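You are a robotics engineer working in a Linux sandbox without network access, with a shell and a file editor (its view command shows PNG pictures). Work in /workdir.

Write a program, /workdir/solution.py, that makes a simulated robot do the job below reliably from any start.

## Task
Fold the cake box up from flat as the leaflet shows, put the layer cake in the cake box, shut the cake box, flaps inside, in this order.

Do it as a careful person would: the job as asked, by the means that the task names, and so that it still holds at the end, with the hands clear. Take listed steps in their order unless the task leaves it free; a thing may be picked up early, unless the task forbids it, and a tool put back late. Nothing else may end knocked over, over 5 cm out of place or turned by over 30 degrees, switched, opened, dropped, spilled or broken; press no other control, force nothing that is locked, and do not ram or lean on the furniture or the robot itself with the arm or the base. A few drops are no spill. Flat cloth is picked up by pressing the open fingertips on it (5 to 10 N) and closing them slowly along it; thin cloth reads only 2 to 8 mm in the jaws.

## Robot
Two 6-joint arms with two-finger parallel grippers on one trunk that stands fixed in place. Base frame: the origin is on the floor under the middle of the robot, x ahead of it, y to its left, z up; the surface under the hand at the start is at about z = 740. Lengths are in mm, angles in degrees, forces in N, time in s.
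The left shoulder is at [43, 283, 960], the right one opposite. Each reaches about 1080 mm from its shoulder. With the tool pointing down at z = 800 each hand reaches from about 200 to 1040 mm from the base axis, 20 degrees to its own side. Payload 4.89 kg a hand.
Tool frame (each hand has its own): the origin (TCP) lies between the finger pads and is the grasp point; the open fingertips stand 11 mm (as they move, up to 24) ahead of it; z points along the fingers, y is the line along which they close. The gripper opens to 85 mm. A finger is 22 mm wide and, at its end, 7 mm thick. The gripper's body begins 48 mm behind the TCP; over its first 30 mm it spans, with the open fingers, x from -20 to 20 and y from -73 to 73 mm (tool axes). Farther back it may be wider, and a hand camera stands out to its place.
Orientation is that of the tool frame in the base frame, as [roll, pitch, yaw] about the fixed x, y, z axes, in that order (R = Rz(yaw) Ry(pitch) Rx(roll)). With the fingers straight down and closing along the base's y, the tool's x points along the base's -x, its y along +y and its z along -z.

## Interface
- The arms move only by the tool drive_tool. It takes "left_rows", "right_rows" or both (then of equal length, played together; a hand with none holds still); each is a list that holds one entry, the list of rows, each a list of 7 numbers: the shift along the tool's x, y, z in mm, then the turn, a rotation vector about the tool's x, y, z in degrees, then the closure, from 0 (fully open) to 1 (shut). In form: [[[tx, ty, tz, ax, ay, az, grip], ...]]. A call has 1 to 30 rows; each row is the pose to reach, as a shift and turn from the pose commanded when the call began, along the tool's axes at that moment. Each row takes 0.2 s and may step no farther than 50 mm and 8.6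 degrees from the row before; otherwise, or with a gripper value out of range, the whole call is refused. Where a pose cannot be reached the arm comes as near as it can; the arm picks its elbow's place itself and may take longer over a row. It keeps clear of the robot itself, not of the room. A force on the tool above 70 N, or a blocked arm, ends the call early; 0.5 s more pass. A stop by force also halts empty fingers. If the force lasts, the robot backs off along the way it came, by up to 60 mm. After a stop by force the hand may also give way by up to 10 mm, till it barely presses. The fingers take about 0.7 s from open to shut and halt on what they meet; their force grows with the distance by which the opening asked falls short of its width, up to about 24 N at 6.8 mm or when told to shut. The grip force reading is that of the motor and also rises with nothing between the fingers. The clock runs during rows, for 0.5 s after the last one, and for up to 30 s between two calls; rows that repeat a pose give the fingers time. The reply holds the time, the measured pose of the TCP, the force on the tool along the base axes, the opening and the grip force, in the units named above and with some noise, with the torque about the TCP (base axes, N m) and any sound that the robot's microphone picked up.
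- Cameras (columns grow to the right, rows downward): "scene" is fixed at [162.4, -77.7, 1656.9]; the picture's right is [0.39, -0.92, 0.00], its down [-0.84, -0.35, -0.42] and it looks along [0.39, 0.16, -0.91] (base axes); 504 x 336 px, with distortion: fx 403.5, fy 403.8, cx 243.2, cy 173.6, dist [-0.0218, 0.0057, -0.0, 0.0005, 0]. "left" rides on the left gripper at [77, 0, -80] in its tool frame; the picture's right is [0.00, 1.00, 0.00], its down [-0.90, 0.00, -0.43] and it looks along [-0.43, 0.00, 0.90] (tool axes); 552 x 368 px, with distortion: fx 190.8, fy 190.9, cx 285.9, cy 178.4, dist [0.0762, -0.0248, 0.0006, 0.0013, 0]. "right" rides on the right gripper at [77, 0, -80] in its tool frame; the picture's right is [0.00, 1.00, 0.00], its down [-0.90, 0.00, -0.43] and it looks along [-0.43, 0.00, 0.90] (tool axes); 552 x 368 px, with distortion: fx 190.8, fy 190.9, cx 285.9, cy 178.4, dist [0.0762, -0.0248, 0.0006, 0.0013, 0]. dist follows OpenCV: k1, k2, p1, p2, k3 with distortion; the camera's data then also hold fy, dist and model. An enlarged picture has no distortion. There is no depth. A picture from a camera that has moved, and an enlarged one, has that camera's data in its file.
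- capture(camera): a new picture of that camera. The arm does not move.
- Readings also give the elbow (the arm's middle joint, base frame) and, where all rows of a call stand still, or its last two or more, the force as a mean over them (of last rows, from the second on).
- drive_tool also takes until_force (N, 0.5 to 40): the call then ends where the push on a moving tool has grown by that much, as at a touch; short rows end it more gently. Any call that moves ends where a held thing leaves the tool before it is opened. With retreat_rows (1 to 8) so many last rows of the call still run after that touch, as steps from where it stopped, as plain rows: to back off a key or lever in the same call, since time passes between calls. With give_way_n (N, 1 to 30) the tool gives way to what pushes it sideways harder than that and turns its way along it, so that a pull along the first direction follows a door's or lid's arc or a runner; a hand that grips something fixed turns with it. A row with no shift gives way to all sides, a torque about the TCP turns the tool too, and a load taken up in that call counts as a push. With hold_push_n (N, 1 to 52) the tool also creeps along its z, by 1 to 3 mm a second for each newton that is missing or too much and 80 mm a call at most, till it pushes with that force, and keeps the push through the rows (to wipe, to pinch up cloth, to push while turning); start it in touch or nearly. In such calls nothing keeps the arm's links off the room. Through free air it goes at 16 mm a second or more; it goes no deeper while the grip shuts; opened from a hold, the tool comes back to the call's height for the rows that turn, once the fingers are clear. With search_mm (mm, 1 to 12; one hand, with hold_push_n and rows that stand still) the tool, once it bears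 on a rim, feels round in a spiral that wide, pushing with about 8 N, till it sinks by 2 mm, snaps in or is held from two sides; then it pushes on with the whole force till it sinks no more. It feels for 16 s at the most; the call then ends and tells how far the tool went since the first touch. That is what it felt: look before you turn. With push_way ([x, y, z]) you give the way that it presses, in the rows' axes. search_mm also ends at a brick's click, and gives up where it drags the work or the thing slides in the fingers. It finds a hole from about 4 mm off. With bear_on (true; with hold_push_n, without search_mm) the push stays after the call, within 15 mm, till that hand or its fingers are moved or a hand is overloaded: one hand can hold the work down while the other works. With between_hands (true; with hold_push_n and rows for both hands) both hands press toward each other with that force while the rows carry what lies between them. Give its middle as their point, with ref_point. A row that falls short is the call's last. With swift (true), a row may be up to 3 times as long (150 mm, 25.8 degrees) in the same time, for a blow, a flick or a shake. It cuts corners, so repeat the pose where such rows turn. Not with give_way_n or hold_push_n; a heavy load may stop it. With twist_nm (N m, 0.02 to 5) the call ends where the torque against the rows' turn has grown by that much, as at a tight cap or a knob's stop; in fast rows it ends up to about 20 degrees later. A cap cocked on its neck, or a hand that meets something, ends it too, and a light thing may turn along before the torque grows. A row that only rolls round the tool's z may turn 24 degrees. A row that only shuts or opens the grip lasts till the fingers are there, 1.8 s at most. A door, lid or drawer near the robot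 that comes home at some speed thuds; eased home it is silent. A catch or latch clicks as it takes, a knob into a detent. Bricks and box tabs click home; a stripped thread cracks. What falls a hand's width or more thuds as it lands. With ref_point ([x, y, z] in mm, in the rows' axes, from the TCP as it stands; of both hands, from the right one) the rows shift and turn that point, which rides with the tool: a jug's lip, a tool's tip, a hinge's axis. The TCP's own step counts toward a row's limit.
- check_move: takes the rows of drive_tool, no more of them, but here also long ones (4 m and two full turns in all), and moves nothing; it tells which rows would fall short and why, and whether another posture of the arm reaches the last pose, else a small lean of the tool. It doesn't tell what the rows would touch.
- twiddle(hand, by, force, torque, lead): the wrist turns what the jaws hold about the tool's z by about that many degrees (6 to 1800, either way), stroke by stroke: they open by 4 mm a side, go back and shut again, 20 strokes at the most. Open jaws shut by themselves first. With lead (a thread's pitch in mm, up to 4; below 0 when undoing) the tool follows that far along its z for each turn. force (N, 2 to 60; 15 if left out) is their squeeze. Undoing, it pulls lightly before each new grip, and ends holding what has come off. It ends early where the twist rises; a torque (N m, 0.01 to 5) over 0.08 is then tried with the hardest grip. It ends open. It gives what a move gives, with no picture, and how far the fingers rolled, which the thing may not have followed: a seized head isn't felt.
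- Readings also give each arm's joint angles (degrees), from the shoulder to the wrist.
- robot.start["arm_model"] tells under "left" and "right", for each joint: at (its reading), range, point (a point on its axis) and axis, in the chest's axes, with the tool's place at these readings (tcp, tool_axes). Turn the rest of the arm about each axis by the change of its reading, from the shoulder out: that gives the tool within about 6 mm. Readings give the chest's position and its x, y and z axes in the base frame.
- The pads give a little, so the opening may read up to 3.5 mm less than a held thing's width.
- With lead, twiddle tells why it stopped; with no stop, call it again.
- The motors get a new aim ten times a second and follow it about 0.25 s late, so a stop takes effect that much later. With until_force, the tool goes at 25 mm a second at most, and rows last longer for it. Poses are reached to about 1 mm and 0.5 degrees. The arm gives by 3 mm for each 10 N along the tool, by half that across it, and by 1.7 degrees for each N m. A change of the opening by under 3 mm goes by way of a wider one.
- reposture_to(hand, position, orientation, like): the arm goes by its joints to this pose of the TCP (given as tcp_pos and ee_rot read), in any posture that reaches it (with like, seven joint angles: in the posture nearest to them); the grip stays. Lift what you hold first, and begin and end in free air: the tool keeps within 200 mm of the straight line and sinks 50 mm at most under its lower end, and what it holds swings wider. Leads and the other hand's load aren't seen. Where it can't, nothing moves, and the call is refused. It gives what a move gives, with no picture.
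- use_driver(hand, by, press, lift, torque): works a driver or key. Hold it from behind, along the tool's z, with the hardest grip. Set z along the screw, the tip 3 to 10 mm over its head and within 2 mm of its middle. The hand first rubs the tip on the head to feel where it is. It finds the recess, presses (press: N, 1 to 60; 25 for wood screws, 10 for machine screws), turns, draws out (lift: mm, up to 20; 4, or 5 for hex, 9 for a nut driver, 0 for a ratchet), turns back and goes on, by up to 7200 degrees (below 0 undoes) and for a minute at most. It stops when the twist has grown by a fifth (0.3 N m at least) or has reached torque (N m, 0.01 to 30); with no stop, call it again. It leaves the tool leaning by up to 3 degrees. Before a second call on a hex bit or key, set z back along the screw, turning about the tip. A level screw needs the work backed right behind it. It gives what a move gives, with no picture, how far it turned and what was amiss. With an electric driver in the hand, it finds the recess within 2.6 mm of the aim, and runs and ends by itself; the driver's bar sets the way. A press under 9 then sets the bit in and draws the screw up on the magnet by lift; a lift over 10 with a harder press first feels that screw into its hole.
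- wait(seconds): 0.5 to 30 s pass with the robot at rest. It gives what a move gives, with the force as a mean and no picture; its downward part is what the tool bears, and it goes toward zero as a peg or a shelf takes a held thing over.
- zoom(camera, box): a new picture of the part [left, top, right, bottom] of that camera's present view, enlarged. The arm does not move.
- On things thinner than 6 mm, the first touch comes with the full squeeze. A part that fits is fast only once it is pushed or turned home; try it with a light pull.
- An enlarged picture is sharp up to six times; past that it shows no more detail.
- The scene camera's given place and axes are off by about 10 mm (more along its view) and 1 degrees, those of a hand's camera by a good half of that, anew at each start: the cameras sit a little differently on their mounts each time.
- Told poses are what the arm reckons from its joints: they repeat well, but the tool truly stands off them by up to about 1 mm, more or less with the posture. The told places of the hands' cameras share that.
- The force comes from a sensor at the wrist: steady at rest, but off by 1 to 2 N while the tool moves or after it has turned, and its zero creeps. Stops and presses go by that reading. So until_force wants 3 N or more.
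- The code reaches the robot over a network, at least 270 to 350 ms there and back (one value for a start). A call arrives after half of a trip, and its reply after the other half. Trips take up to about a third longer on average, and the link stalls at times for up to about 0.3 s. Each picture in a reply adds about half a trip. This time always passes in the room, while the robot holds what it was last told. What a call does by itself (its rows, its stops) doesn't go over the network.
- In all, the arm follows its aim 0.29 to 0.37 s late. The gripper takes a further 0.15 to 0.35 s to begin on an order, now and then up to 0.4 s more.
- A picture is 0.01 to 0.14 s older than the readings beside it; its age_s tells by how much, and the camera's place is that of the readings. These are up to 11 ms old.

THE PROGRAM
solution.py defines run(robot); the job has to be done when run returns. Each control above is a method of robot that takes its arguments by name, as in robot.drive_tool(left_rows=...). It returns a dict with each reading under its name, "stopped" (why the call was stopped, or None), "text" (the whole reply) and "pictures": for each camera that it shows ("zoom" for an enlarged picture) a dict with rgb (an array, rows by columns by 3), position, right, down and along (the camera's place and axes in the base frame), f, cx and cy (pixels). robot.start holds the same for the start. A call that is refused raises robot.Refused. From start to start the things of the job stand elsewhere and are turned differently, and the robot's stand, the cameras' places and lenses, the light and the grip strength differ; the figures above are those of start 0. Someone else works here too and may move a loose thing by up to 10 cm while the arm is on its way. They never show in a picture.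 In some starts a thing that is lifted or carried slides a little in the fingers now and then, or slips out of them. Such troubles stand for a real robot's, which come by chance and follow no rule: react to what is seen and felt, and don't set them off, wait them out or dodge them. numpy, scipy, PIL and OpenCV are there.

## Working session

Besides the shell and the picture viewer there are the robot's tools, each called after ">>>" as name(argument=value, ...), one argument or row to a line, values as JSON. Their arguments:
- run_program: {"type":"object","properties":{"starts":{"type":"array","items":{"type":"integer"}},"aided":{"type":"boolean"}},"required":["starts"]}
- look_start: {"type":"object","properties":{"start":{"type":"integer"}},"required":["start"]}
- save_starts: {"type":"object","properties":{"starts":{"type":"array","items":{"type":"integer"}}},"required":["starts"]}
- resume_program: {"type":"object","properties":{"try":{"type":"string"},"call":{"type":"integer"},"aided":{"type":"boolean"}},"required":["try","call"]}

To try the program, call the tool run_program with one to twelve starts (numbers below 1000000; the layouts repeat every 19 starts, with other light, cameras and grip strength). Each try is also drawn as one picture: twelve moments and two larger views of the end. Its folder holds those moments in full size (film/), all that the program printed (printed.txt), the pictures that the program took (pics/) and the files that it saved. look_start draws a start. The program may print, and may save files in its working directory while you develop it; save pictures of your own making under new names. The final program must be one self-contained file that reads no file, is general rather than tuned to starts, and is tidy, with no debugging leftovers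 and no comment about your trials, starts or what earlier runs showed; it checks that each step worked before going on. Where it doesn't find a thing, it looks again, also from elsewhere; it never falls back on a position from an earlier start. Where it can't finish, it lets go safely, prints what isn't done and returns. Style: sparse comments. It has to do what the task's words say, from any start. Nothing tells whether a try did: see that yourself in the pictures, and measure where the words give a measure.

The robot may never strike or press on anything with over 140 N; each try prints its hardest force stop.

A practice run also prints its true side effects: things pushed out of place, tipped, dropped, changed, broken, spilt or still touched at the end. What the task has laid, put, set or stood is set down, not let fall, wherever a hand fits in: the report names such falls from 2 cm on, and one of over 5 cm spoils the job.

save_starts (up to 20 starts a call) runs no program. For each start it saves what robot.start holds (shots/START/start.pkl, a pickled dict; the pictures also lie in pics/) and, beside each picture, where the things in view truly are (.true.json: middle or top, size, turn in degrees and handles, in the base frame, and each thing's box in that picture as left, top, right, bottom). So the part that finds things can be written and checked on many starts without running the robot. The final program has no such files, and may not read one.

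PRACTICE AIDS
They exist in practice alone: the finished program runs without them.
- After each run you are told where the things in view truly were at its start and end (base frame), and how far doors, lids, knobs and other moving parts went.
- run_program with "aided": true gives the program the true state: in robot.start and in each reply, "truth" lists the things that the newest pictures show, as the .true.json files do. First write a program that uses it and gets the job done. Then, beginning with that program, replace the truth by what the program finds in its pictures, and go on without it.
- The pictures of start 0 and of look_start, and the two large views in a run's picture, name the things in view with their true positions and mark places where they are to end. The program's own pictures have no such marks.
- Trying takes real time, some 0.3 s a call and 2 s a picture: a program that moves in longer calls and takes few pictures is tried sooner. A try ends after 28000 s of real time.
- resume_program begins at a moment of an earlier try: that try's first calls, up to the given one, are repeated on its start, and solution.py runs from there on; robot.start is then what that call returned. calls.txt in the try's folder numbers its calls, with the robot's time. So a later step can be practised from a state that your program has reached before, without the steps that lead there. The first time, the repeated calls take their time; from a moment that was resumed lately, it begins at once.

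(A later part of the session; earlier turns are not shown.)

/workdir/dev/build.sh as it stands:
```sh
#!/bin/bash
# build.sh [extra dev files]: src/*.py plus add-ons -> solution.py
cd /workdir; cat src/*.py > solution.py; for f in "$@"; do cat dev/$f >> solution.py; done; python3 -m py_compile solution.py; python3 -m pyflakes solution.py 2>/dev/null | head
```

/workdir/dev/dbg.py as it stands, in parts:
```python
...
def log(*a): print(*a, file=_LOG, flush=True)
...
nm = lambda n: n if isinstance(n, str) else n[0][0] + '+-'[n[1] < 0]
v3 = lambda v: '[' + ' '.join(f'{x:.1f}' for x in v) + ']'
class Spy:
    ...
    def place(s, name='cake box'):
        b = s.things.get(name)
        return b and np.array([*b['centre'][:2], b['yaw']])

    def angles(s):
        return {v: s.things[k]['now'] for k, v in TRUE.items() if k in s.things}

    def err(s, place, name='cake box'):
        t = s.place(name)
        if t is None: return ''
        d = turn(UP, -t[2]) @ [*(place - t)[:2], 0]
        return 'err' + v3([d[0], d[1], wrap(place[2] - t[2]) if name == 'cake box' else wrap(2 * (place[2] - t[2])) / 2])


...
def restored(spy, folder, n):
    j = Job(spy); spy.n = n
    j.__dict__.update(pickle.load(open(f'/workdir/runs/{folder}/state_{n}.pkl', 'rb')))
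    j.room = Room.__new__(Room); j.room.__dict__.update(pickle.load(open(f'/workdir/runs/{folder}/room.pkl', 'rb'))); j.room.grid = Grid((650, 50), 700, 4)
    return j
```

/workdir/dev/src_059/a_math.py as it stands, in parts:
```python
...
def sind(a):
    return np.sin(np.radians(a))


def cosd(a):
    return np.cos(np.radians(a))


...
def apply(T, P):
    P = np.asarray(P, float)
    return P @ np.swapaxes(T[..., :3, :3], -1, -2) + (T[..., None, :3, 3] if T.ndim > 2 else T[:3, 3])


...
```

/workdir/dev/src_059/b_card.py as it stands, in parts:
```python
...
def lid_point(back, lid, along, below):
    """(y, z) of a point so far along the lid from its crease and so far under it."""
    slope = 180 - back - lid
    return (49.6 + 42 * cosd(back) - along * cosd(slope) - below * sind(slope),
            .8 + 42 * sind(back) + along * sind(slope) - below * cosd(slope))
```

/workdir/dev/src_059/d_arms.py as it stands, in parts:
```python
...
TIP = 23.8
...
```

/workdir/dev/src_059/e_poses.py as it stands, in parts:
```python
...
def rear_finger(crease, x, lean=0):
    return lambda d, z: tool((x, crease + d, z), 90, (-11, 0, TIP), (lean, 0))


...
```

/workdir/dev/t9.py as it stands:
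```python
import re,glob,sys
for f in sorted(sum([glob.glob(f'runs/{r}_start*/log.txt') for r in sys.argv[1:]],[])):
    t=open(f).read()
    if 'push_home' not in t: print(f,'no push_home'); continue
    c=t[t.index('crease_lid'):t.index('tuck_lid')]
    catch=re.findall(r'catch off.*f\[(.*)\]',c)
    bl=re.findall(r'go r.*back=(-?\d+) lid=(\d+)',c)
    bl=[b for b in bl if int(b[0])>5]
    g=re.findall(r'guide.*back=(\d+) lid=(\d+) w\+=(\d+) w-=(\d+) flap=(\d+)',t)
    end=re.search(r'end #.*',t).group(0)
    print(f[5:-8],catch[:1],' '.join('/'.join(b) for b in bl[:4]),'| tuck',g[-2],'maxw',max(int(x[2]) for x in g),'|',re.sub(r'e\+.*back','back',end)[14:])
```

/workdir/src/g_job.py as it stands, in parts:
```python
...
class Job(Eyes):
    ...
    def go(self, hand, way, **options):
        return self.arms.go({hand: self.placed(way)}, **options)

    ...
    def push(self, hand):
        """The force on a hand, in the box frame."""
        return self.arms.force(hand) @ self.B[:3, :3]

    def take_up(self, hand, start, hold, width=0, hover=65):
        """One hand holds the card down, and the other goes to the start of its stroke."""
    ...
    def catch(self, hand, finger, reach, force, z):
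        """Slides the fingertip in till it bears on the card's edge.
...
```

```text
truly, at the start (base frame, mm): cake box middle [503.0, 224.0, 741.0], turned -149.0 degrees; layer cake middle [541.0, -186.0, 767.0], turned 53.0 degrees; cake box inside top [504.0, 223.0, 742.0], turned -149.0 degrees; cake box inner wall middle [442.0, 324.0, 741.0], turned to -0.0 degrees (shut 90.0, open 0.0); cake box left front ear middle [560.0, 346.0, 741.0], turned to -0.0 degrees (shut 90.0, open 0.0); cake box wall top middle [454.0, 305.0, 741.0], turned to -0.0 degrees (shut 90.0, open 0.0); cake box front wall middle [466.0, 285.0, 741.0], turned to -0.0 degrees (shut 90.0, open 0.0); cake board middle [541.0, -186.0, 746.0], turned 49.0 degrees; cake box left side middle [599.0, 282.0, 741.0], turned to -0.0 degrees (shut 90.0, open 0.0); cake box right front ear middle [369.0, 230.0, 741.0], turned to -0.0 degrees (shut 90.0, open 0.0); cake box right lid wing middle [488.0, 51.0, 741.0], turned to 0.0 degrees (shut 90.0, open 0.0); cake box lid flap middle [607.0, 53.0, 741.0], turned to 0.0 degrees (shut 90.0, open 0.0); cake box back wall middle [540.0, 164.0, 741.0], turned to 0.0 degrees (shut 90.0, open 0.0); cake box right side middle [407.0, 166.0, 741.0], turned to -0.0 degrees (shut 90.0, open 0.0); box leaflet middle [802.0, 284.0, 873.0], turned -88.0 degrees; cake box lid middle [574.0, 107.0, 741.0], turned to 0.0 degrees (shut 90.0, open 0.0)
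truly, at the end (base frame, mm): cake box inside top [533.0, 98.0, 742.0], turned 116.0 degrees; cake box lid middle [531.0, 97.0, 783.0], turned to 88.5 degrees (shut 90.0, open 0.0); cake box right lid wing middle [496.0, 178.0, 768.0], turned to 87.3 degrees (shut 90.0, open 0.0); cake box left lid wing middle [572.0, 19.0, 768.0], turned to 87.3 degrees (shut 90.0, open 0.0); cake box right side middle [494.0, 181.0, 762.0], turned to 89.2 degrees (shut 90.0, open 0.0); cake box left side middle [573.0, 16.0, 762.0], turned to 89.3 degrees (shut 90.0, open 0.0); cake box wall top middle [577.0, 119.0, 783.0], turned to 91.6 degrees (shut 90.0, open 0.0); cake box back wall middle [489.0, 77.0, 762.0], turned to 91.1 degrees (shut 90.0, open 0.0); cake box front wall middle [579.0, 120.0, 762.0], turned to 89.3 degrees (shut 90.0, open 0.0); cake board middle [541.0, -186.0, 746.0], turned 49.0 degrees; box leaflet middle [802.0, 284.0, 873.0], turned -88.0 degrees
truly, parts that move: cake box inner wall turns from 90 (shut) to 0 (open) degrees: -0 at the start, -0 to 149.7 on the way, 87.4 at the end; cake box left front ear turns from 90 (shut) to 0 (open) degrees: -0 at the start, -44.5 to 140.4 on the way, 89.5 at the end; cake box wall top turns from 90 (shut) to 0 (open) degrees: -0 at the start, -0 to 93.7 on the way, 91.6 at the end; cake box front wall turns from 90 (shut) to 0 (open) degrees: -0 at the start, -0 to 90.6 on the way, 89.3 at the end; cake box left side turns from 90 (shut) to 0 (open) degrees: -0 at the start, -0 to 155.5 on the way, 89.3 at the end; cake box right front ear turns from 90 (shut) to 0 (open) degrees: -0 at the start, -41.6 to 140.2 on the way, 89.5 at the end; cake box right lid wing turns from 90 (shut) to 0 (open) degrees: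 0 at the start, 0 to 99.9 on the way, 87.3 at the end; cake box lid flap turns from 90 (shut) to 0 (open) degrees: 0 at the start, 0 to 153.5 on the way, 91.8 at the end
The box is folded up and shut, with the cake in it.

start 44: the program ran to its end; ended at 528 s after 277 calls; force stops 0; side effects: none; picture: runs/063_start44/film.png
truly, at the start (base frame, mm): cake box middle [451.0, 128.0, 741.0], turned -10.0 degrees; layer cake middle [477.0, -171.0, 767.0], turned -24.0 degrees; cake box inside top [452.0, 129.0, 742.0], turned -10.0 degrees; cake box right lid wing middle [577.0, 248.0, 741.0], turned to 0.0 degrees (shut 90.0, open 0.0); cake board middle [477.0, -171.0, 746.0], turned -28.0 degrees; cake box lid flap middle [487.0, 326.0, 741.0], turned to 0.0 degrees (shut 90.0, open 0.0); cake box lid middle [476.0, 264.0, 741.0], turned to 0.0 degrees (shut 90.0, open 0.0); cake box back wall middle [464.0, 198.0, 741.0], turned to 0.0 degrees (shut 90.0, open 0.0); cake box right side middle [562.0, 108.0, 741.0], turned to -0.0 degrees (shut 90.0, open 0.0); box leaflet middle [754.0, 38.0, 873.0], turned -103.0 degrees; cake box right front ear middle [548.0, 35.0, 741.0], turned to -0.0 degrees (shut 90.0, open 0.0); cake box inner wall middle [431.0, 13.0, 741.0], turned to -0.0 degrees (shut 90.0, open 0.0); cake box wall top middle [435.0, 36.0, 741.0], turned to -0.0 degrees (shut 90.0, open 0.0); cake box front wall middle [439.0, 59.0, 741.0], turned to -0.0 degrees (shut 90.0, open 0.0); cake box left lid wing middle [375.0, 285.0, 741.0], turned to 0.0 degrees (shut 90.0, open 0.0); cake box left front ear middle [328.0, 75.0, 741.0], turned to -0.0 degrees (shut 90.0, open 0.0)
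truly, at the end (base frame, mm): cake box inside top [534.0, 259.0, 742.0], turned 93.0 degrees; cake box lid middle [532.0, 259.0, 784.0], turned to 88.2 degrees (shut 90.0, open 0.0); cake box left lid wing middle [539.0, 171.0, 769.0], turned to 87.3 degrees (shut 90.0, open 0.0); cake box right lid wing middle [530.0, 347.0, 769.0], turned to 87.3 degrees (shut 90.0, open 0.0); cake box left side middle [540.0, 167.0, 762.0], turned to 89.1 degrees (shut 90.0, open 0.0); cake box right side middle [530.0, 350.0, 762.0], turned to 89.1 degrees (shut 90.0, open 0.0); cake box wall top middle [582.0, 261.0, 783.0], turned to 88.1 degrees (shut 90.0, open 0.0); cake box back wall middle [485.0, 256.0, 762.0], turned to 90.6 degrees (shut 90.0, open 0.0); cake box front wall middle [585.0, 261.0, 762.0], turned to 89.3 degrees (shut 90.0, open 0.0); box leaflet middle [754.0, 38.0, 873.0], turned -103.0 degrees
truly, parts that move: cake box right lid wing turns from 90 (shut) to 0 (open) degrees: 0 at the start, 0 to 98 on the way, 87.3 at the end; cake box lid flap turns from 90 (shut) to 0 (open) degrees: 0 at the start, 0 to 154.1 on the way, 92 at the end; cake box lid turns from 90 (shut) to 0 (open) degrees: 0 at the start, 0 to 108.5 on the way, 88.2 at the end; cake box back wall turns from 90 (shut) to 0 (open) degrees: 0 at the start, -0.6 to 90.7 on the way, 90.6 at the end; cake box right side turns from 90 (shut) to 0 (open) degrees: -0 at the start, -0 to 157.9 on the way, 89.1 at the end; cake box right front ear turns from 90 (shut) to 0 (open) degrees: -0 at the start, -53.9 to 138.4 on the way, 89.5 at the end; cake box inner wall turns from 90 (shut) to 0 (open) degrees: -0 at the start, -0 to 147.7 on the way, 90.9 at the end; cake box wall top turns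 from 90 (shut) to 0 (open) degrees: -0 at the start, -0 to 90.4 on the way, 88.1 at the end
The box is folded up and shut, with the cake in it.

start 48: the program ran to its end; ended at 521 s after 276 calls; force stops 0; side effects: none; picture: runs/063_start48/film.png
truly, at the start (base frame, mm): cake box middle [529.0, 203.0, 741.0], turned -8.0 degrees; layer cake middle [505.0, -196.0, 767.0], turned -21.0 degrees; cake box inside top [529.0, 204.0, 742.0], turned -8.0 degrees; cake box right lid wing middle [650.0, 328.0, 741.0], turned to 0.0 degrees (shut 90.0, open 0.0); box leaflet middle [793.0, 139.0, 873.0], turned -94.0 degrees; cake box lid flap middle [556.0, 402.0, 741.0], turned to 0.0 degrees (shut 90.0, open 0.0); cake box lid middle [548.0, 340.0, 741.0], turned to 0.0 degrees (shut 90.0, open 0.0); cake box right side middle [640.0, 188.0, 741.0], turned to -0.0 degrees (shut 90.0, open 0.0); cake box back wall middle [539.0, 273.0, 741.0], turned to 0.0 degrees (shut 90.0, open 0.0); cake board middle [505.0, -196.0, 746.0], turned -25.0 degrees; cake box left lid wing middle [447.0, 356.0, 741.0], turned to 0.0 degrees (shut 90.0, open 0.0); cake box right front ear middle [630.0, 115.0, 741.0], turned to -0.0 degrees (shut 90.0, open 0.0); cake box front wall middle [520.0, 133.0, 741.0], turned to -0.0 degrees (shut 90.0, open 0.0); cake box wall top middle [516.0, 110.0, 741.0], turned to -0.0 degrees (shut 90.0, open 0.0); cake box inner wall middle [513.0, 87.0, 741.0], turned to -0.0 degrees (shut 90.0, open 0.0); cake box left side middle [418.0, 218.0, 741.0], turned to -0.0 degrees (shut 90.0, open 0.0)
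truly, at the end (base frame, mm): cake box inside top [499.0, 76.0, 742.0], turned 93.0 degrees; cake box lid middle [498.0, 76.0, 785.0], turned to 86.7 degrees (shut 90.0, open 0.0); cake box right lid wing middle [496.0, 165.0, 770.0], turned to 87.3 degrees (shut 90.0, open 0.0); cake box left lid wing middle [506.0, -12.0, 769.0], turned to 87.3 degrees (shut 90.0, open 0.0); cake box right side middle [495.0, 168.0, 762.0], turned to 89.1 degrees (shut 90.0, open 0.0); cake box left side middle [505.0, -15.0, 762.0], turned to 89.1 degrees (shut 90.0, open 0.0); cake box wall top middle [548.0, 79.0, 783.0], turned to 87.6 degrees (shut 90.0, open 0.0); cake box back wall middle [451.0, 74.0, 762.0], turned to 91.3 degrees (shut 90.0, open 0.0); cake box front wall middle [550.0, 79.0, 762.0], turned to 89.3 degrees (shut 90.0, open 0.0); cake board middle [505.0, -196.0, 746.0], turned -25.0 degrees; box leaflet middle [793.0, 139.0, 873.0], turned -94.0 degrees
truly, parts that move: cake box right lid wing turns from 90 (shut) to 0 (open) degrees: 0 at the start, 0 to 95 on the way, 87.3 at the end; cake box lid flap turns from 90 (shut) to 0 (open) degrees: 0 at the start, -5.8 to 158.1 on the way, 93.6 at the end; cake box lid turns from 90 (shut) to 0 (open) degrees: 0 at the start, 0 to 110.9 on the way, 86.7 at the end; cake box right side turns from 90 (shut) to 0 (open) degrees: -0 at the start, -0 to 155.9 on the way, 89.1 at the end; cake box back wall turns from 90 (shut) to 0 (open) degrees: 0 at the start, -0.5 to 91.8 on the way, 91.3 at the end; cake box left lid wing turns from 90 (shut) to 0 (open) degrees: 0 at the start, 0 to 101.9 on the way, 87.3 at the end; cake box right front ear turns from 90 (shut) to 0 (open) degrees: -0 at the start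, -46.3 to 139.7 on the way, 89.5 at the end; cake box front wall turns from 90 (shut) to 0 (open) degrees: -0 at the start, -0.1 to 90.6 on the way, 89.3 at the end
The box is folded up and shut, with the cake in it.

start 35: the program ran to its end; ended at 522 s after 273 calls; force stops 0; side effects: none; picture: runs/063_start35/film.png
truly, at the start (base frame, mm): cake box middle [429.0, 234.0, 741.0], turned -116.0 degrees; layer cake middle [579.0, -224.0, 767.0], turned 87.0 degrees; cake box inside top [430.0, 234.0, 742.0], turned -116.0 degrees; cake board middle [579.0, -224.0, 746.0], turned 83.0 degrees; cake box right lid wing middle [511.0, 81.0, 741.0], turned to 0.0 degrees (shut 90.0, open 0.0); cake box left side middle [478.0, 335.0, 741.0], turned to -0.0 degrees (shut 90.0, open 0.0); box leaflet middle [759.0, 113.0, 873.0], turned -90.0 degrees; cake box left front ear middle [411.0, 367.0, 741.0], turned to -0.0 degrees (shut 90.0, open 0.0); cake box left lid wing middle [600.0, 266.0, 741.0], turned to 0.0 degrees (shut 90.0, open 0.0); cake box lid flap middle [610.0, 147.0, 741.0], turned to 0.0 degrees (shut 90.0, open 0.0); cake box lid middle [553.0, 175.0, 741.0], turned to 0.0 degrees (shut 90.0, open 0.0); cake box back wall middle [493.0, 204.0, 741.0], turned to 0.0 degrees (shut 90.0, open 0.0); cake box right side middle [381.0, 133.0, 741.0], turned to -0.0 degrees (shut 90.0, open 0.0); cake box front wall middle [366.0, 265.0, 741.0], turned to -0.0 degrees (shut 90.0, open 0.0); cake box wall top middle [344.0, 275.0, 741.0], turned to -0.0 degrees (shut 90.0, open 0.0); cake box inner wall middle [324.0, 285.0, 741.0], turned to -0.0 degrees (shut 90.0, open 0.0)
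truly, at the end (base frame, mm): cake box inside top [489.0, 91.0, 742.0], turned 114.0 degrees; cake box lid middle [488.0, 90.0, 784.0], turned to 87.8 degrees (shut 90.0, open 0.0); cake box right lid wing middle [454.0, 171.0, 769.0], turned to 87.3 degrees (shut 90.0, open 0.0); cake box left lid wing middle [527.0, 11.0, 769.0], turned to 87.3 degrees (shut 90.0, open 0.0); cake box right side middle [452.0, 174.0, 762.0], turned to 89.1 degrees (shut 90.0, open 0.0); cake box left side middle [528.0, 8.0, 762.0], turned to 89.1 degrees (shut 90.0, open 0.0); cake box wall top middle [533.0, 111.0, 783.0], turned to 89.9 degrees (shut 90.0, open 0.0); cake box back wall middle [445.0, 71.0, 762.0], turned to 91.3 degrees (shut 90.0, open 0.0); cake box front wall middle [536.0, 112.0, 762.0], turned to 89.3 degrees (shut 90.0, open 0.0); box leaflet middle [759.0, 113.0, 873.0], turned -90.0 degrees; cake board middle [579.0, -224.0, 746.0], turned 83.0 degrees
truly, parts that move: cake box right lid wing turns from 90 (shut) to 0 (open) degrees: 0 at the start, 0 to 95.5 on the way, 87.3 at the end; cake box left side turns from 90 (shut) to 0 (open) degrees: -0 at the start, -0 to 155.4 on the way, 89.1 at the end; cake box left front ear turns from 90 (shut) to 0 (open) degrees: -0 at the start, -44.4 to 143.2 on the way, 89.5 at the end; cake box left lid wing turns from 90 (shut) to 0 (open) degrees: 0 at the start, 0 to 99.9 on the way, 87.3 at the end; cake box lid flap turns from 90 (shut) to 0 (open) degrees: 0 at the start, -0.1 to 154.7 on the way, 92.5 at the end; cake box lid turns from 90 (shut) to 0 (open) degrees: 0 at the start, 0 to 97.7 on the way, 87.8 at the end; cake box back wall turns from 90 (shut) to 0 (open) degrees: 0 at the start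, -1.5 to 92.1 on the way, 91.3 at the end; cake box right side turns from 90 (shut) to 0 (open) degrees: -0 at the start, -0 to 155 on the way, 89.1 at the end
The box is folded up and shut, with the cake in it.

start 36: the program ran to its end; ended at 540 s after 277 calls; force stops 0; side effects: none; picture: runs/063_start36/film.png
truly, at the start (base frame, mm): cake box middle [468.0, 142.0, 741.0], turned 78.0 degrees; layer cake middle [568.0, -209.0, 767.0], turned 155.0 degrees; cake box inside top [467.0, 143.0, 742.0], turned 78.0 degrees; box leaflet middle [726.0, 146.0, 873.0], turned -88.0 degrees; cake board middle [568.0, -209.0, 746.0], turned 151.0 degrees; cake box right front ear middle [564.0, 236.0, 741.0], turned to -0.0 degrees (shut 90.0, open 0.0); cake box left front ear middle [517.0, 17.0, 741.0], turned to -0.0 degrees (shut 90.0, open 0.0); cake box inner wall middle [582.0, 117.0, 741.0], turned to -0.0 degrees (shut 90.0, open 0.0); cake box left side middle [444.0, 33.0, 741.0], turned to -0.0 degrees (shut 90.0, open 0.0); cake box wall top middle [560.0, 122.0, 741.0], turned to -0.0 degrees (shut 90.0, open 0.0); cake box front wall middle [537.0, 127.0, 741.0], turned to -0.0 degrees (shut 90.0, open 0.0); cake box right side middle [492.0, 252.0, 741.0], turned to -0.0 degrees (shut 90.0, open 0.0); cake box left lid wing middle [309.0, 72.0, 741.0], turned to 0.0 degrees (shut 90.0, open 0.0); cake box back wall middle [399.0, 158.0, 741.0], turned to 0.0 degrees (shut 90.0, open 0.0); cake box right lid wing middle [353.0, 273.0, 741.0], turned to 0.0 degrees (shut 90.0, open 0.0)
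truly, at the end (base frame, mm): cake box inside top [454.0, 76.0, 742.0], turned 110.0 degrees; cake box lid middle [453.0, 76.0, 783.0], turned to 88.5 degrees (shut 90.0, open 0.0); cake box right lid wing middle [425.0, 160.0, 768.0], turned to 87.4 degrees (shut 90.0, open 0.0); cake box left lid wing middle [485.0, -6.0, 768.0], turned to 87.4 degrees (shut 90.0, open 0.0); cake box right side middle [424.0, 163.0, 762.0], turned to 89.3 degrees (shut 90.0, open 0.0); cake box left side middle [486.0, -9.0, 762.0], turned to 89.3 degrees (shut 90.0, open 0.0); cake box wall top middle [500.0, 93.0, 783.0], turned to 92.6 degrees (shut 90.0, open 0.0); cake box back wall middle [409.0, 60.0, 762.0], turned to 91.2 degrees (shut 90.0, open 0.0); cake box front wall middle [502.0, 94.0, 762.0], turned to 89.3 degrees (shut 90.0, open 0.0); cake board middle [568.0, -209.0, 746.0], turned 151.0 degrees; box leaflet middle [726.0, 146.0, 873.0], turned -88.0 degrees
truly, parts that move: cake box right front ear turns from 90 (shut) to 0 (open) degrees: -0 at the start, -50.3 to 139.8 on the way, 89.5 at the end; cake box left front ear turns from 90 (shut) to 0 (open) degrees: -0 at the start, -47.4 to 147.8 on the way, 89.5 at the end; cake box inner wall turns from 90 (shut) to 0 (open) degrees: -0 at the start, -0 to 147.8 on the way, 86.5 at the end; cake box left side turns from 90 (shut) to 0 (open) degrees: -0 at the start, -0 to 156.1 on the way, 89.3 at the end; cake box wall top turns from 90 (shut) to 0 (open) degrees: -0 at the start, -0 to 94.7 on the way, 92.6 at the end; cake box front wall turns from 90 (shut) to 0 (open) degrees: -0 at the start, -0.1 to 90.6 on the way, 89.3 at the end; cake box right side turns from 90 (shut) to 0 (open) degrees: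 -0 at the start, -0 to 156.8 on the way, 89.3 at the end; cake box left lid wing turns from 90 (shut) to 0 (open) degrees: 0 at the start, 0 to 97.8 on the way, 87.4 at the end
The box is folded up and shut, with the cake in it.

start 33: the program ran to its end; ended at 518 s after 274 calls; force stops 0; side effects: none; picture: runs/063_start33/film.png
truly, at the start (base frame, mm): cake box middle [496.0, 174.0, 741.0], turned 7.0 degrees; layer cake middle [481.0, -179.0, 767.0], turned -3.0 degrees; cake box inside top [496.0, 175.0, 742.0], turned 7.0 degrees; box leaflet middle [765.0, 216.0, 873.0], turned -98.0 degrees; cake box right lid wing middle [581.0, 325.0, 741.0], turned to 0.0 degrees (shut 90.0, open 0.0); cake board middle [481.0, -179.0, 746.0], turned -7.0 degrees; cake box lid middle [480.0, 310.0, 741.0], turned to 0.0 degrees (shut 90.0, open 0.0); cake box lid flap middle [472.0, 373.0, 741.0], turned to 0.0 degrees (shut 90.0, open 0.0); cake box right side middle [607.0, 187.0, 741.0], turned to -0.0 degrees (shut 90.0, open 0.0); cake box back wall middle [488.0, 244.0, 741.0], turned to 0.0 degrees (shut 90.0, open 0.0); cake box right front ear middle [616.0, 114.0, 741.0], turned to -0.0 degrees (shut 90.0, open 0.0); cake box left lid wing middle [377.0, 301.0, 741.0], turned to 0.0 degrees (shut 90.0, open 0.0); cake box front wall middle [505.0, 104.0, 741.0], turned to -0.0 degrees (shut 90.0, open 0.0); cake box inner wall middle [510.0, 58.0, 741.0], turned to -0.0 degrees (shut 90.0, open 0.0); cake box wall top middle [508.0, 80.0, 741.0], turned to -0.0 degrees (shut 90.0, open 0.0); cake box left side middle [385.0, 160.0, 741.0], turned to -0.0 degrees (shut 90.0, open 0.0)
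truly, at the end (base frame, mm): cake box inside top [452.0, 79.0, 742.0], turned 93.0 degrees; cake box lid middle [451.0, 79.0, 782.0], turned to 89.6 degrees (shut 90.0, open 0.0); cake box right lid wing middle [448.0, 167.0, 767.0], turned to 87.4 degrees (shut 90.0, open 0.0); cake box left lid wing middle [458.0, -9.0, 767.0], turned to 87.4 degrees (shut 90.0, open 0.0); cake box right side middle [448.0, 170.0, 762.0], turned to 89.2 degrees (shut 90.0, open 0.0); cake box left side middle [459.0, -12.0, 762.0], turned to 89.2 degrees (shut 90.0, open 0.0); cake box wall top middle [501.0, 82.0, 783.0], turned to 91.0 degrees (shut 90.0, open 0.0); cake box back wall middle [404.0, 76.0, 762.0], turned to 91.2 degrees (shut 90.0, open 0.0); cake box inner wall middle [498.0, 82.0, 762.0], turned to 88.0 degrees (shut 90.0, open 0.0); cake box front wall middle [503.0, 82.0, 762.0], turned to 89.3 degrees (shut 90.0, open 0.0); cake board middle [481.0, -179.0, 746.0], turned -7.0 degrees; box leaflet middle [765.0, 216.0, 873.0], turned -98.0 degrees
truly, parts that move: cake box right lid wing turns from 90 (shut) to 0 (open) degrees: 0 at the start, 0 to 98.4 on the way, 87.4 at the end; cake box lid turns from 90 (shut) to 0 (open) degrees: 0 at the start, 0 to 100 on the way, 89.6 at the end; cake box lid flap turns from 90 (shut) to 0 (open) degrees: 0 at the start, -3 to 159.2 on the way, 90.9 at the end; cake box right side turns from 90 (shut) to 0 (open) degrees: -0 at the start, -0.1 to 156.8 on the way, 89.2 at the end; cake box back wall turns from 90 (shut) to 0 (open) degrees: 0 at the start, -0.5 to 92.1 on the way, 91.2 at the end; cake box right front ear turns from 90 (shut) to 0 (open) degrees: -0 at the start, -49.9 to 141.1 on the way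, 89.5 at the end; cake box left lid wing turns from 90 (shut) to 0 (open) degrees: 0 at the start, 0 to 97.8 on the way, 87.4 at the end; cake box front wall turns from 90 (shut) to 0 (open) degrees: -0 at the start, -0.1 to 90.6 on the way, 89.3 at the end
The box is folded up and shut, with the cake in it.
```

```bash
cd /workdir; python3 dev/t9.py 063; grep -h -c tuck_lid runs/063*/log.txt | tr '\n' ' '; grep PRINT runs/063*/log.txt | cut -c1-200; grep -h "1.0 -15.0" runs/063*/log.txt | sed 's/.*err/err/'
```

```text
063_start1145 ['-2.4 7.4 0.6'] 80/12 92/45 92/67 50/32 | tuck ('72', '96', '87', '87', '81') maxw 97 | s+=90 s-=90 back=91 lid=87 w+=87 w-=87 flap=93
063_start1151 ['-1.5 7.4 1.5'] 61/41 74/69 74/87 33/43 | tuck ('62', '104', '87', '87', '81') maxw 96 | s+=89 s-=89 back=91 lid=88 w+=87 w-=87 flap=92
063_start1155 ['-1.8 7.6 1.0'] 76/19 92/46 92/67 50/34 | tuck ('70', '97', '87', '87', '82') maxw 96 | s+=89 s-=89 back=91 lid=87 w+=87 w-=87 flap=93
063_start33 ['-0.5 6.7 -0.1'] 82/10 92/46 92/68 50/33 | tuck ('70', '98', '87', '87', '84') maxw 98 | s+=89 s-=89 back=91 lid=90 w+=87 w-=87 flap=91
063_start34 ['-2.0 7.5 0.4'] 65/35 74/68 74/87 35/43 | tuck ('61', '104', '87', '87', '81') maxw 98 | s+=89 s-=89 back=91 lid=88 w+=87 w-=87 flap=93
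063_start35 ['-1.1 8.7 -0.6'] 82/10 92/46 92/68 50/33 | tuck ('71', '97', '87', '87', '74') maxw 96 | s+=89 s-=89 back=91 lid=88 w+=87 w-=87 flap=92
063_start36 ['-1.9 7.8 0.2'] 76/18 92/46 92/68 50/33 | tuck ('71', '97', '87', '87', '81') maxw 100 | s+=89 s-=89 back=91 lid=88 w+=87 w-=87 flap=92
063_start39 ['-2.8 8.2 0.8'] 77/17 92/46 92/68 50/33 | tuck ('74', '93', '87', '87', '81') maxw 97 | s+=89 s-=89 back=91 lid=88 w+=87 w-=87 flap=93
063_start42 ['-0.9 7.5 1.7'] 60/42 76/67 76/85 34/42 | tuck ('65', '102', '87', '87', '81') maxw 100 | s+=89 s-=89 back=91 lid=88 w+=87 w-=87 flap=92
063_start44 ['-3.1 9.6 1.9'] 62/40 76/66 77/83 35/41 | tuck ('65', '102', '87', '87', '81') maxw 98 | s+=89 s-=89 back=91 lid=88 w+=87 w-=87 flap=92
063_start48 ['-3.0 8.3 0.0'] 63/38 75/67 75/86 33/43 | tuck ('62', '104', '87', '87', '83') maxw 95 | s+=89 s-=89 back=91 lid=87 w+=87 w-=87 flap=94
063_start52 ['-1.2 7.0 0.7'] 58/39 59/79 57/100 28/51 | tuck ('53', '110', '87', '87', '83') maxw 99 | s+=89 s-=89 back=88 lid=88 w+=87 w-=87 flap=92
1 1 1 1 1 1 1 1 1 1 1 1 runs/063_start1145/log.txt:PRINT The box is folded up and shut, with the cake in it.
runs/063_start1151/log.txt:PRINT The box is folded up and shut, with the cake in it.
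runs/063_start1155/log.txt:PRINT The box is folded up and shut, with the cake in it.
runs/063_start33/log.txt:PRINT The box is folded up and shut, with the cake in it.
runs/063_start34/log.txt:PRINT The box is folded up and shut, with the cake in it.
runs/063_start35/log.txt:PRINT The box is folded up and shut, with the cake in it.
runs/063_start36/log.txt:PRINT The box is folded up and shut, with the cake in it.
runs/063_start39/log.txt:PRINT The box is folded up and shut, with the cake in it.
runs/063_start42/log.txt:PRINT The box is folded up and shut, with the cake in it.
runs/063_start44/log.txt:PRINT The box is folded up and shut, with the cake in it.
runs/063_start48/log.txt:PRINT The box is folded up and shut, with the cake in it.
runs/063_start52/log.txt:PRINT The box is folded up and shut, with the cake in it.
err[0.7 0.4 -0.7] back=72 lid=94 w+=87 w-=87 flap=81
err[0.3 0.7 0.0] back=57 lid=99 w+=87 w-=87 flap=81
err[1.0 -0.2 -0.5] back=70 lid=97 w+=87 w-=87 flap=82
err[-2.8 -1.4 -0.3] back=70 lid=98 w+=87 w-=87 flap=84
err[-0.7 1.2 -0.4] back=57 lid=100 w+=87 w-=87 flap=81
err[0.1 -1.1 -0.5] back=71 lid=97 w+=87 w-=87 flap=74
err[-0.9 0.1 -0.3] back=71 lid=97 w+=87 w-=87 flap=81
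err[-1.9 0.9 -0.3] back=74 lid=93 w+=87 w-=87 flap=81
err[-0.5 -0.8 -0.1] back=60 lid=99 w+=87 w-=87 flap=81
err[2.7 -0.8 -0.3] back=59 lid=97 w+=87 w-=87 flap=81
err[-1.2 -0.7 0.3] back=57 lid=99 w+=87 w-=87 flap=83
err[-1.9 0.7 -0.6] back=53 lid=110 w+=87 w-=87 flap=83
```

```bash
cd /workdir; cp -r src dev/src_063; grep -v "glance\|  go \|catch" runs/063_start52/log.txt | cut -c1-175 | sed -n '/crease_flap/,$p'; grep -h "47.5 41.0\|47.5 57.0" runs/063*/log.txt | sed 's/.*err/err/' | paste - - | cut -c1-130; grep -c "look #" runs/063*/log.txt | tr '\n' ' '
```

```text
crease_flap [] #185
  look #204 t353 [452.4 80.3 92.3] err[0.3 0.5 0.3] sh0.99 w+=47/44 w-=47/44 flap=83/82
    cake in False err[-1.1 0.0 0.2] [-260.2 -17.0 0.0]
put_cake [] #204
    cake [481.5 -180.6 177.2] err[0.6 -1.5 0.2]
    set down: width 52.1 grip 12.4
      #218 stop: stopped in row 15 (right hand): the force on the tool changed by as much as was asked; the commanded pose now 
    down at 6.2 [742.0, 772.0]
  look #222 t391 [452.5 80.3 92.2] err[0.4 0.5 0.2] sh0.96 w+=47/44 w-=47/44 flap=84/82
    cake in True err[1.4 1.5 0.0] [0.4 10.0 0.0]
crease_lid [] #222
  look #241 t428 [451.6 79.8 93.1] err[-0.2 0.4 0.1] sh0.98 w+=46/44 w-=47/44 flap=84/82 back=6/3 lid=-8/-2
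crease_lid [] #241
  look #260 t464 [451.2 79.9 93.5] err[-0.0 0.8 -0.5] sh0.98 w+=47/44 w-=47/44 flap=83/82 back=2/5 lid=2/-2
crease_lid [] #260
  look #279 t500 [450.7 79.4 94.4] err[0.5 0.3 0.4] sh0.99 w+=48/44 w-=47/44 flap=83/82 back=4/7 lid=2/-2
crease_lid [] #279
  look #298 t537 [450.9 79.5 94.9] err[0.5 0.1 -0.1] sh0.99 w+=35/34 w-=34/34 flap=83/83 back=32/28 lid=46/51
stand_back [] #298
  look #310 t559 [450.6 79.0 95.4] err[-0.0 -0.5 -0.6] sh0.96 w+=36/34 w-=32/34 flap=83/83 back=54/38 lid=31/52
tuck_lid [] #310
    guide [54.3 31.1 62.0 62.0 0.6 -27.4] l[0.4 0.1 1.4] r[4.3 -0.7 -1.5] err[-0.0 -0.5 -0.6] back=38 lid=52 w+=34 w-=34 flap=83
    guide [62.8 37.2 68.0 62.0 0.6] l[0.7 0.5 0.5] r[-0.3 -0.2 -0.4] err[-0.0 -0.5 -0.6] back=49 lid=57 w+=36 w-=36 flap=83
    guide [62.8 37.2 68.0 41.0] l[2.0 -0.3 0.7] r[-2.4 0.0 -0.5] err[0.1 0.4 -0.6] back=47 lid=60 w+=98 w-=100 flap=83
    guide [52.0 95.0 47.5 41.0] l[0.3 -0.7 3.2] r[-1.5 0.2 -0.6] err[0.1 0.4 -0.6] back=31 lid=111 w+=99 w-=101 flap=83
    guide [52.0 95.0 47.5 57.0] l[0.2 -0.5 0.0] r[-0.3 -0.2 0.1] err[-1.9 0.7 -0.6] back=37 lid=107 w+=87 w-=87 flap=83
    guide [67.0 101.0 48.0 58.0] l[0.2 1.3 0.8] r[-0.8 -0.0 0.5] err[-1.9 0.7 -0.6] back=53 lid=110 w+=87 w-=87 flap=83
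    guide [67.0 101.0 48.0 58.0 1.0 -15.0] l[-0.3 -0.3 0.1] r[-1.0 -0.2 -0.1] err[-1.9 0.7 -0.6] back=53 lid=110 w+=87 w-=87 flap=83
  look #324 t584 [449.7 80.9 96.1] err[0.0 1.3 0.1] sh0.97 w+=88/87 w-=88/87 flap=83/83 back=53/53 lid=109/110
push_home [] #324
  look #341 t641 [452.5 80.7 96.5] err[-0.3 0.6 -0.5] sh0.97 w+=88/87 w-=88/87 flap=86/92 back=88/88 lid=87/88
PRINT The box is folded up and shut, with the cake in it.
before wait s+=89 s-=89 e+=90 e-=90 front=89 ridge=87 inner=92 back=88 lid=88 w+=87 w-=87 flap=92
end #344 t666 s+=89 s-=89 e+=90 e-=90 front=89 ridge=87 inner=92 back=88 lid=88 w+=87 w-=87 flap=92
err[0.8 1.4 -0.7] back=50 lid=94 w+=97 w-=102 flap=81	err[0.7 0.4 -0.7] back=54 lid=91 w+=87 w-=87 flap=81
err[1.5 1.4 0.0] back=44 lid=100 w+=96 w-=101 flap=81	err[0.3 0.7 0.0] back=46 lid=99 w+=87 w-=87 flap=81
err[1.0 -0.2 -0.5] back=49 lid=96 w+=96 w-=101 flap=82	err[1.0 -0.2 -0.5] back=54 lid=93 w+=87 w-=87 flap=82
err[-0.8 -1.5 -0.3] back=51 lid=96 w+=98 w-=98 flap=84	err[-2.8 -1.4 -0.3] back=54 lid=94 w+=87 w-=87 flap=84
err[1.2 0.6 -0.4] back=44 lid=100 w+=98 w-=103 flap=81	err[-0.7 1.2 -0.4] back=46 lid=99 w+=87 w-=87 flap=81
err[1.4 -0.6 -0.5] back=52 lid=94 w+=95 w-=100 flap=74	err[0.1 -1.1 -0.5] back=55 lid=92 w+=87 w-=87 flap=74
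err[-0.9 0.1 -0.3] back=52 lid=94 w+=100 w-=97 flap=81	err[-0.9 0.1 -0.3] back=55 lid=92 w+=87 w-=87 flap=81
err[0.1 1.2 -0.3] back=55 lid=89 w+=97 w-=101 flap=81	err[-1.9 0.9 -0.3] back=57 lid=88 w+=87 w-=87 flap=81
err[0.4 -1.2 -0.1] back=47 lid=99 w+=100 w-=98 flap=81	err[-0.5 -0.8 -0.1] back=49 lid=98 w+=87 w-=87 flap=81
err[0.7 -0.8 -0.3] back=48 lid=98 w+=98 w-=100 flap=81	err[2.7 -0.8 -0.3] back=49 lid=97 w+=87 w-=87 flap=81
err[0.8 -0.8 -0.7] back=45 lid=100 w+=95 w-=102 flap=84	err[-1.2 -0.7 0.3] back=46 lid=100 w+=87 w-=87 flap=84
err[0.1 0.4 -0.6] back=31 lid=111 w+=99 w-=101 flap=83	err[-1.9 0.7 -0.6] back=37 lid=107 w+=87 w-=87 flap=83
runs/063_start1145/log.txt:15 runs/063_start1151/log.txt:15 runs/063_start1155/log.txt:15 runs/063_start33/log.txt:15 runs/063_start34/log.txt:16 runs/063_start35/log.txt:15 runs/063_start36/log.txt:15 runs/063_start39/log.txt:16 runs/063_start42/log.txt:15 runs/063_start44/log.txt:15 runs/063_start48/log.txt:15 runs/063_start52/log.txt:19 
```

```bash
cd /workdir; sed -n '/crease_lid/,/stand_back/p' runs/063_start52/log.txt | cut -c1-150 | grep -v glance; for f in runs/063_start{33,1151,48}/log.txt; do echo $f; sed -n '/crease_lid/,/tuck_lid/p' $f | cut -c1-150 | grep -v glance | head -8; done
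```

```text
crease_lid [] #222
    go r[3.6 -0.5 -1.9] err[0.4 0.5 0.2] w+=44 w-=44 flap=82
    go r[-0.7 0.1 -0.4] err[0.4 0.5 0.2] w+=44 w-=44 flap=82
    go r[-0.8 5.1 0.4] err[0.4 0.5 0.2] w+=44 w-=44 flap=91
    go r[-1.0 4.8 0.6] err[0.4 0.5 0.2] w+=44 w-=44 flap=91
    go r[-1.2 7.0 0.7] err[0.4 0.5 0.2] w+=44 w-=44 flap=92
    catch off -0.5 d -3.8 z 1.0 at 1.6 in -22 f[-1.2 7.0 0.7]
    go r[0.1 -0.2 -0.5] err[0.4 0.5 0.2] back=3 lid=-2 w+=44 w-=44 flap=82
    go r[-0.1 -0.3 -0.1] err[0.4 0.5 0.2] back=3 lid=-2 w+=44 w-=44 flap=82
    go r[-0.2 0.0 0.0] err[0.3 -0.5 -0.8] back=3 lid=-2 w+=44 w-=44 flap=82
    go r[-0.0 -0.6 -0.3] err[0.3 -0.5 -0.8] back=3 lid=-2 w+=44 w-=44 flap=82
  look #241 t428 [451.6 79.8 93.1] err[-0.2 0.4 0.1] sh0.98 w+=46/44 w-=47/44 flap=84/82 back=6/3 lid=-8/-2
crease_lid [] #241
    go r[3.6 -1.3 -1.8] err[-0.2 0.4 0.1] back=3 lid=-2 w+=44 w-=44 flap=82
    go r[0.2 0.4 -0.4] err[-0.2 0.4 0.1] back=3 lid=-2 w+=44 w-=44 flap=82
    go r[-0.6 3.0 -0.5] err[-0.2 0.4 0.1] back=3 lid=-2 w+=44 w-=44 flap=90
    go r[-0.7 5.8 -0.1] err[-0.2 0.4 0.1] back=3 lid=-2 w+=44 w-=44 flap=91
    go r[-2.3 8.9 0.0] err[-0.2 0.4 0.1] back=3 lid=-2 w+=44 w-=44 flap=91
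    catch off -0.8 d -4.3 z 1.0 at 0.7 in -22 f[-2.3 8.9 0.0]
    go r[0.1 0.5 -0.7] err[-0.1 1.4 0.1] back=5 lid=-2 w+=44 w-=44 flap=82
    go r[0.2 0.4 -0.2] err[-0.1 1.4 0.1] back=5 lid=-2 w+=44 w-=44 flap=82
    go r[0.1 0.6 0.0] err[-0.2 0.4 -0.9] back=5 lid=-2 w+=44 w-=44 flap=82
    go r[0.5 0.1 -0.1] err[-0.2 0.4 -0.9] back=5 lid=-2 w+=44 w-=44 flap=82
  look #260 t464 [451.2 79.9 93.5] err[-0.0 0.8 -0.5] sh0.98 w+=47/44 w-=47/44 flap=83/82 back=2/5 lid=2/-2
crease_lid [] #260
    go r[3.5 -1.1 -1.5] err[-0.0 0.8 -0.5] back=5 lid=-2 w+=44 w-=44 flap=82
    go r[0.3 -0.2 -0.4] err[-0.0 0.8 -0.5] back=5 lid=-2 w+=44 w-=44 flap=82
    go r[-1.3 2.4 0.0] err[-0.0 0.8 -0.5] back=4 lid=-1 w+=44 w-=44 flap=92
    go r[-0.7 5.6 0.1] err[-0.0 0.8 -0.5] back=4 lid=-1 w+=44 w-=44 flap=92
    go r[-2.1 8.7 0.5] err[-0.0 0.8 -0.5] back=4 lid=-2 w+=44 w-=44 flap=92
    catch off -1.4 d -4.5 z 1.0 at 0.5 in -22 f[-2.1 8.7 0.5]
    go r[0.2 -0.0 -0.3] err[-0.0 0.8 -0.5] back=7 lid=-2 w+=44 w-=44 flap=82
    go r[0.0 0.4 0.0] err[-0.0 0.8 -0.5] back=7 lid=-2 w+=44 w-=44 flap=82
    go r[-0.1 -0.3 -0.5] err[0.9 -0.3 -0.5] back=7 lid=-2 w+=44 w-=44 flap=82
    go r[0.1 -0.2 -0.4] err[0.9 -0.3 -0.5] back=7 lid=-2 w+=44 w-=44 flap=82
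  look #279 t500 [450.7 79.4 94.4] err[0.5 0.3 0.4] sh0.99 w+=48/44 w-=47/44 flap=83/82 back=4/7 lid=2/-2
crease_lid [] #279
    go r[3.7 -0.8 -1.7] err[0.5 0.3 0.4] back=7 lid=-2 w+=44 w-=44 flap=82
    go r[-0.3 -0.1 -0.5] err[0.5 0.3 0.4] back=7 lid=-2 w+=44 w-=44 flap=82
    go r[0.1 1.8 -0.1] err[0.5 0.2 -0.6] back=7 lid=-1 w+=44 w-=44 flap=90
    go r[-1.4 5.0 0.0] err[0.5 0.2 -0.6] back=7 lid=-1 w+=44 w-=44 flap=91
    go r[-2.7 7.3 0.3] err[0.6 1.2 -0.6] back=7 lid=-1 w+=44 w-=44 flap=91
    catch off -1.8 d -4.7 z 1.0 at 1.1 in -22 f[-2.7 7.3 0.3]
    go r[-0.4 0.6 1.4] err[0.6 1.2 -0.6] back=58 lid=39 w+=44 w-=44 flap=85
    go r[-0.3 0.0 0.6] err[0.6 1.2 -0.6] back=59 lid=79 w+=44 w-=44 flap=83
    go r[-0.4 -0.4 1.5] err[0.5 0.2 -0.6] back=57 lid=100 w+=29 w-=29 flap=83
    go r[-0.2 -0.4 -0.2] err[0.5 0.2 -0.6] back=28 lid=51 w+=34 w-=34 flap=83
  look #298 t537 [450.9 79.5 94.9] err[0.5 0.1 -0.1] sh0.99 w+=35/34 w-=34/34 flap=83/83 back=32/28 lid=46/51
stand_back [] #298
runs/063_start33/log.txt
crease_lid [] #223
    go r[-4.4 -1.6 -4.2] err[-0.7 -1.0 -0.0] w+=44 w-=44 flap=83
    go r[0.6 0.8 -0.8] err[-0.7 -1.0 -0.0] w+=44 w-=44 flap=83
    go r[-0.5 6.7 -0.1] err[-0.7 -1.0 -0.0] w+=44 w-=44 flap=92
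    catch off 1.0 d -2.2 z 1.0 at 0.5 in -22 f[-0.5 6.7 -0.1]
    go r[0.8 1.0 0.1] err[-0.7 -1.0 -0.0] back=82 lid=10 w+=44 w-=44 flap=84
    go r[1.2 1.6 0.0] err[-0.7 -1.0 -0.0] back=92 lid=46 w+=44 w-=44 flap=84
    go r[1.1 0.9 1.0] err[-0.6 0.1 -1.0] back=92 lid=68 w+=18 w-=18 flap=84
runs/063_start1151/log.txt
crease_lid [] #225
    go r[-0.0 2.2 -3.1] err[1.4 0.4 -0.0] w+=45 w-=44 flap=81
    go r[0.4 0.6 -1.0] err[1.4 0.4 -0.0] w+=45 w-=44 flap=81
    go r[-1.5 7.4 1.5] err[1.4 0.4 -0.0] back=-1 w+=45 w-=44 flap=91
    catch off 0.0 d -2.2 z 1.0 at 0.4 in 26 f[-1.5 7.4 1.5]
    go r[1.0 0.8 1.2] err[1.4 0.4 -0.0] back=61 lid=41 w+=44 w-=44 flap=81
    go r[1.1 -0.1 0.3] err[1.4 0.4 -0.0] back=74 lid=69 w+=44 w-=44 flap=81
    go r[-0.3 0.4 1.3] err[1.4 0.4 -0.0] back=74 lid=87 w+=22 w-=22 flap=81
runs/063_start48/log.txt
crease_lid [] #224
    go r[-2.6 -0.9 1.5] err[1.1 -1.6 0.3] w+=44 w-=45 flap=83
    go r[-0.3 0.1 -0.7] err[1.1 -1.6 0.3] w+=44 w-=45 flap=83
    go r[-3.0 8.3 0.0] err[1.1 -1.6 -0.7] w+=44 w-=45 flap=90
    catch off 1.9 d -2.2 z 1.0 at 0.3 in -22 f[-3.0 8.3 0.0]
    go r[0.5 0.1 1.3] err[1.1 -0.6 -0.7] back=63 lid=38 w+=44 w-=45 flap=84
    go r[0.5 -0.0 0.5] err[1.1 -0.6 -0.7] back=75 lid=67 w+=44 w-=45 flap=84
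    go r[-0.2 -0.2 1.0] err[2.1 -1.7 -1.7] back=75 lid=86 w+=24 w-=24 flap=84
```

```bash
cd /workdir; cat > dev/r.py <<'E'
def fine(spy): 
    a = spy.angles(); return ' '.join(f'{nm(n)}={a[n]:.1f}' for n in ('back', 'lid', 'flap'))
def resume(spy):
    self = j = restored(spy, '063_start52', 222)
    j.doing = 'x'
    finger = rear_finger(49.6, -30)
    self.take_up('right', finger(162, 8), ridge_holder)
    self.go('right', [finger(142.4, 8)], step=10)
    off, d = self.catch('right', finger, 134.8, 6, 1)
    off = min(off, 0)
    def arc(a):
        radius = np.interp(a, [10, 45], [d - off, 133.8])
        return finger(off + radius * cosd(a) + np.interp(a, [45, 90], [0, .8]), radius * sind(a) + 1.2 - np.interp(a, [60, 90], [0, 7.5]))
    for a in (1, 2.5, 5, 9, 14, 20, 27, 34, 42, 50, 58, 66, 78, 90):
        self.go('right', [arc(a)])
        A = spy.angles(); y, z = lid_point(A['back'], A['lid'], 92, 0)
        log(a, fine(spy), v3(j.push('right')), spy.err(j.place), 'edge', v3([y, z]), 'tip', v3(apply(np.linalg.inv(j.B) @ j.arms.place('right'), [-11, 0, TIP])[1:]))
E
dev/build.sh dbg.py r.py; grep -n "^22[0-3] " runs/063_start52/calls.txt
```

```text
220:220 391.1 s drive_tool
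221:221 391.4 s capture
222:222 392.0 s capture
223:223 392.8 s check_move
```

>>> resume_program(
  try="063_start52",
  call=220,
  aided=true,
)

```text
start 52: the program ran to its end; ended at 445 s after 26 calls; force stops 0; side effects: cake box front is still touched; cake box roll is still touched; picture: runs/064_start52/film.png
truly, at the start (base frame, mm): cake box middle [496.0, 174.0, 741.0], turned 7.0 degrees; layer cake middle [481.0, -179.0, 767.0], turned -3.0 degrees; cake box inside top [496.0, 175.0, 742.0], turned 7.0 degrees; cake box right lid wing middle [581.0, 325.0, 741.0], turned to 0.0 degrees (shut 90.0, open 0.0); box leaflet middle [765.0, 216.0, 873.0], turned -98.0 degrees; cake box lid middle [480.0, 310.0, 741.0], turned to 0.0 degrees (shut 90.0, open 0.0); cake box lid flap middle [472.0, 373.0, 741.0], turned to 0.0 degrees (shut 90.0, open 0.0); cake box back wall middle [488.0, 244.0, 741.0], turned to 0.0 degrees (shut 90.0, open 0.0); cake box right side middle [607.0, 187.0, 741.0], turned to -0.0 degrees (shut 90.0, open 0.0); cake board middle [481.0, -179.0, 746.0], turned -7.0 degrees; cake box left lid wing middle [377.0, 301.0, 741.0], turned to 0.0 degrees (shut 90.0, open 0.0); cake box right front ear middle [616.0, 114.0, 741.0], turned to -0.0 degrees (shut 90.0, open 0.0); cake box front wall middle [505.0, 104.0, 741.0], turned to -0.0 degrees (shut 90.0, open 0.0); cake box left side middle [385.0, 160.0, 741.0], turned to -0.0 degrees (shut 90.0, open 0.0); cake box wall top middle [508.0, 80.0, 741.0], turned to -0.0 degrees (shut 90.0, open 0.0); cake box inner wall middle [510.0, 58.0, 741.0], turned to -0.0 degrees (shut 90.0, open 0.0)
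truly, at the end (base frame, mm): cake box middle [453.0, 80.0, 741.0], turned 93.0 degrees; layer cake middle [444.0, 78.0, 757.0], turned 93.0 degrees; cake box inside top [452.0, 80.0, 742.0], turned 93.0 degrees; cake box wall top middle [501.0, 82.0, 783.0], turned to 87.2 degrees (shut 90.0, open 0.0); cake box front wall middle [503.0, 82.0, 762.0], turned to 89.4 degrees (shut 90.0, open 0.0); cake box inner wall middle [498.0, 82.0, 763.0], turned to 91.8 degrees (shut 90.0, open 0.0); cake box right side middle [449.0, 171.0, 762.0], turned to 89.0 degrees (shut 90.0, open 0.0); cake box left front ear middle [504.0, 18.0, 762.0], turned to 89.6 degrees (shut 90.0, open 0.0); cake box back wall middle [383.0, 77.0, 741.0], turned to 0.2 degrees (shut 90.0, open 0.0); cake box left side middle [458.0, -11.0, 762.0], turned to 89.0 degrees (shut 90.0, open 0.0); cake box lid middle [316.0, 73.0, 741.0], turned to 0.2 degrees (shut 90.0, open 0.0); cake box left lid wing middle [318.0, -25.0, 752.0], turned to 43.8 degrees (shut 90.0, open 0.0); cake box lid flap middle [268.0, 71.0, 759.0], turned to 82.4 degrees (shut 90.0, open 0.0); cake box right lid wing middle [309.0, 172.0, 752.0], turned to 44.0 degrees (shut 90.0, open 0.0); box leaflet middle [765.0, 216.0, 873.0], turned -98.0 degrees; cake board middle [481.0, -179.0, 746.0], turned -7.0 degrees
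truly, parts that move: cake box right lid wing turns from 90 (shut) to 0 (open) degrees: 0 at the start, -0.1 to 88 on the way, 44 at the end; cake box lid turns from 90 (shut) to 0 (open) degrees: 0 at the start, 0 to 11.2 on the way, 0.2 at the end; cake box lid flap turns from 90 (shut) to 0 (open) degrees: 0 at the start, -4.5 to 157.2 on the way, 82.4 at the end; cake box back wall turns from 90 (shut) to 0 (open) degrees: 0 at the start, -0.5 to 12.7 on the way, 0.2 at the end; cake box right side turns from 90 (shut) to 0 (open) degrees: -0 at the start, -0 to 155.6 on the way, 89 at the end; cake box left lid wing turns from 90 (shut) to 0 (open) degrees: 0 at the start, 0 to 87.1 on the way, 43.8 at the end; cake box right front ear turns from 90 (shut) to 0 (open) degrees: -0 at the start, -45 to 142.1 on the way, 89.6 at the end; cake box front wall turns from 90 (shut) to 0 (open) degrees: -0 at the start, -0 to 90.6 on the way, 89.4 at the end
```

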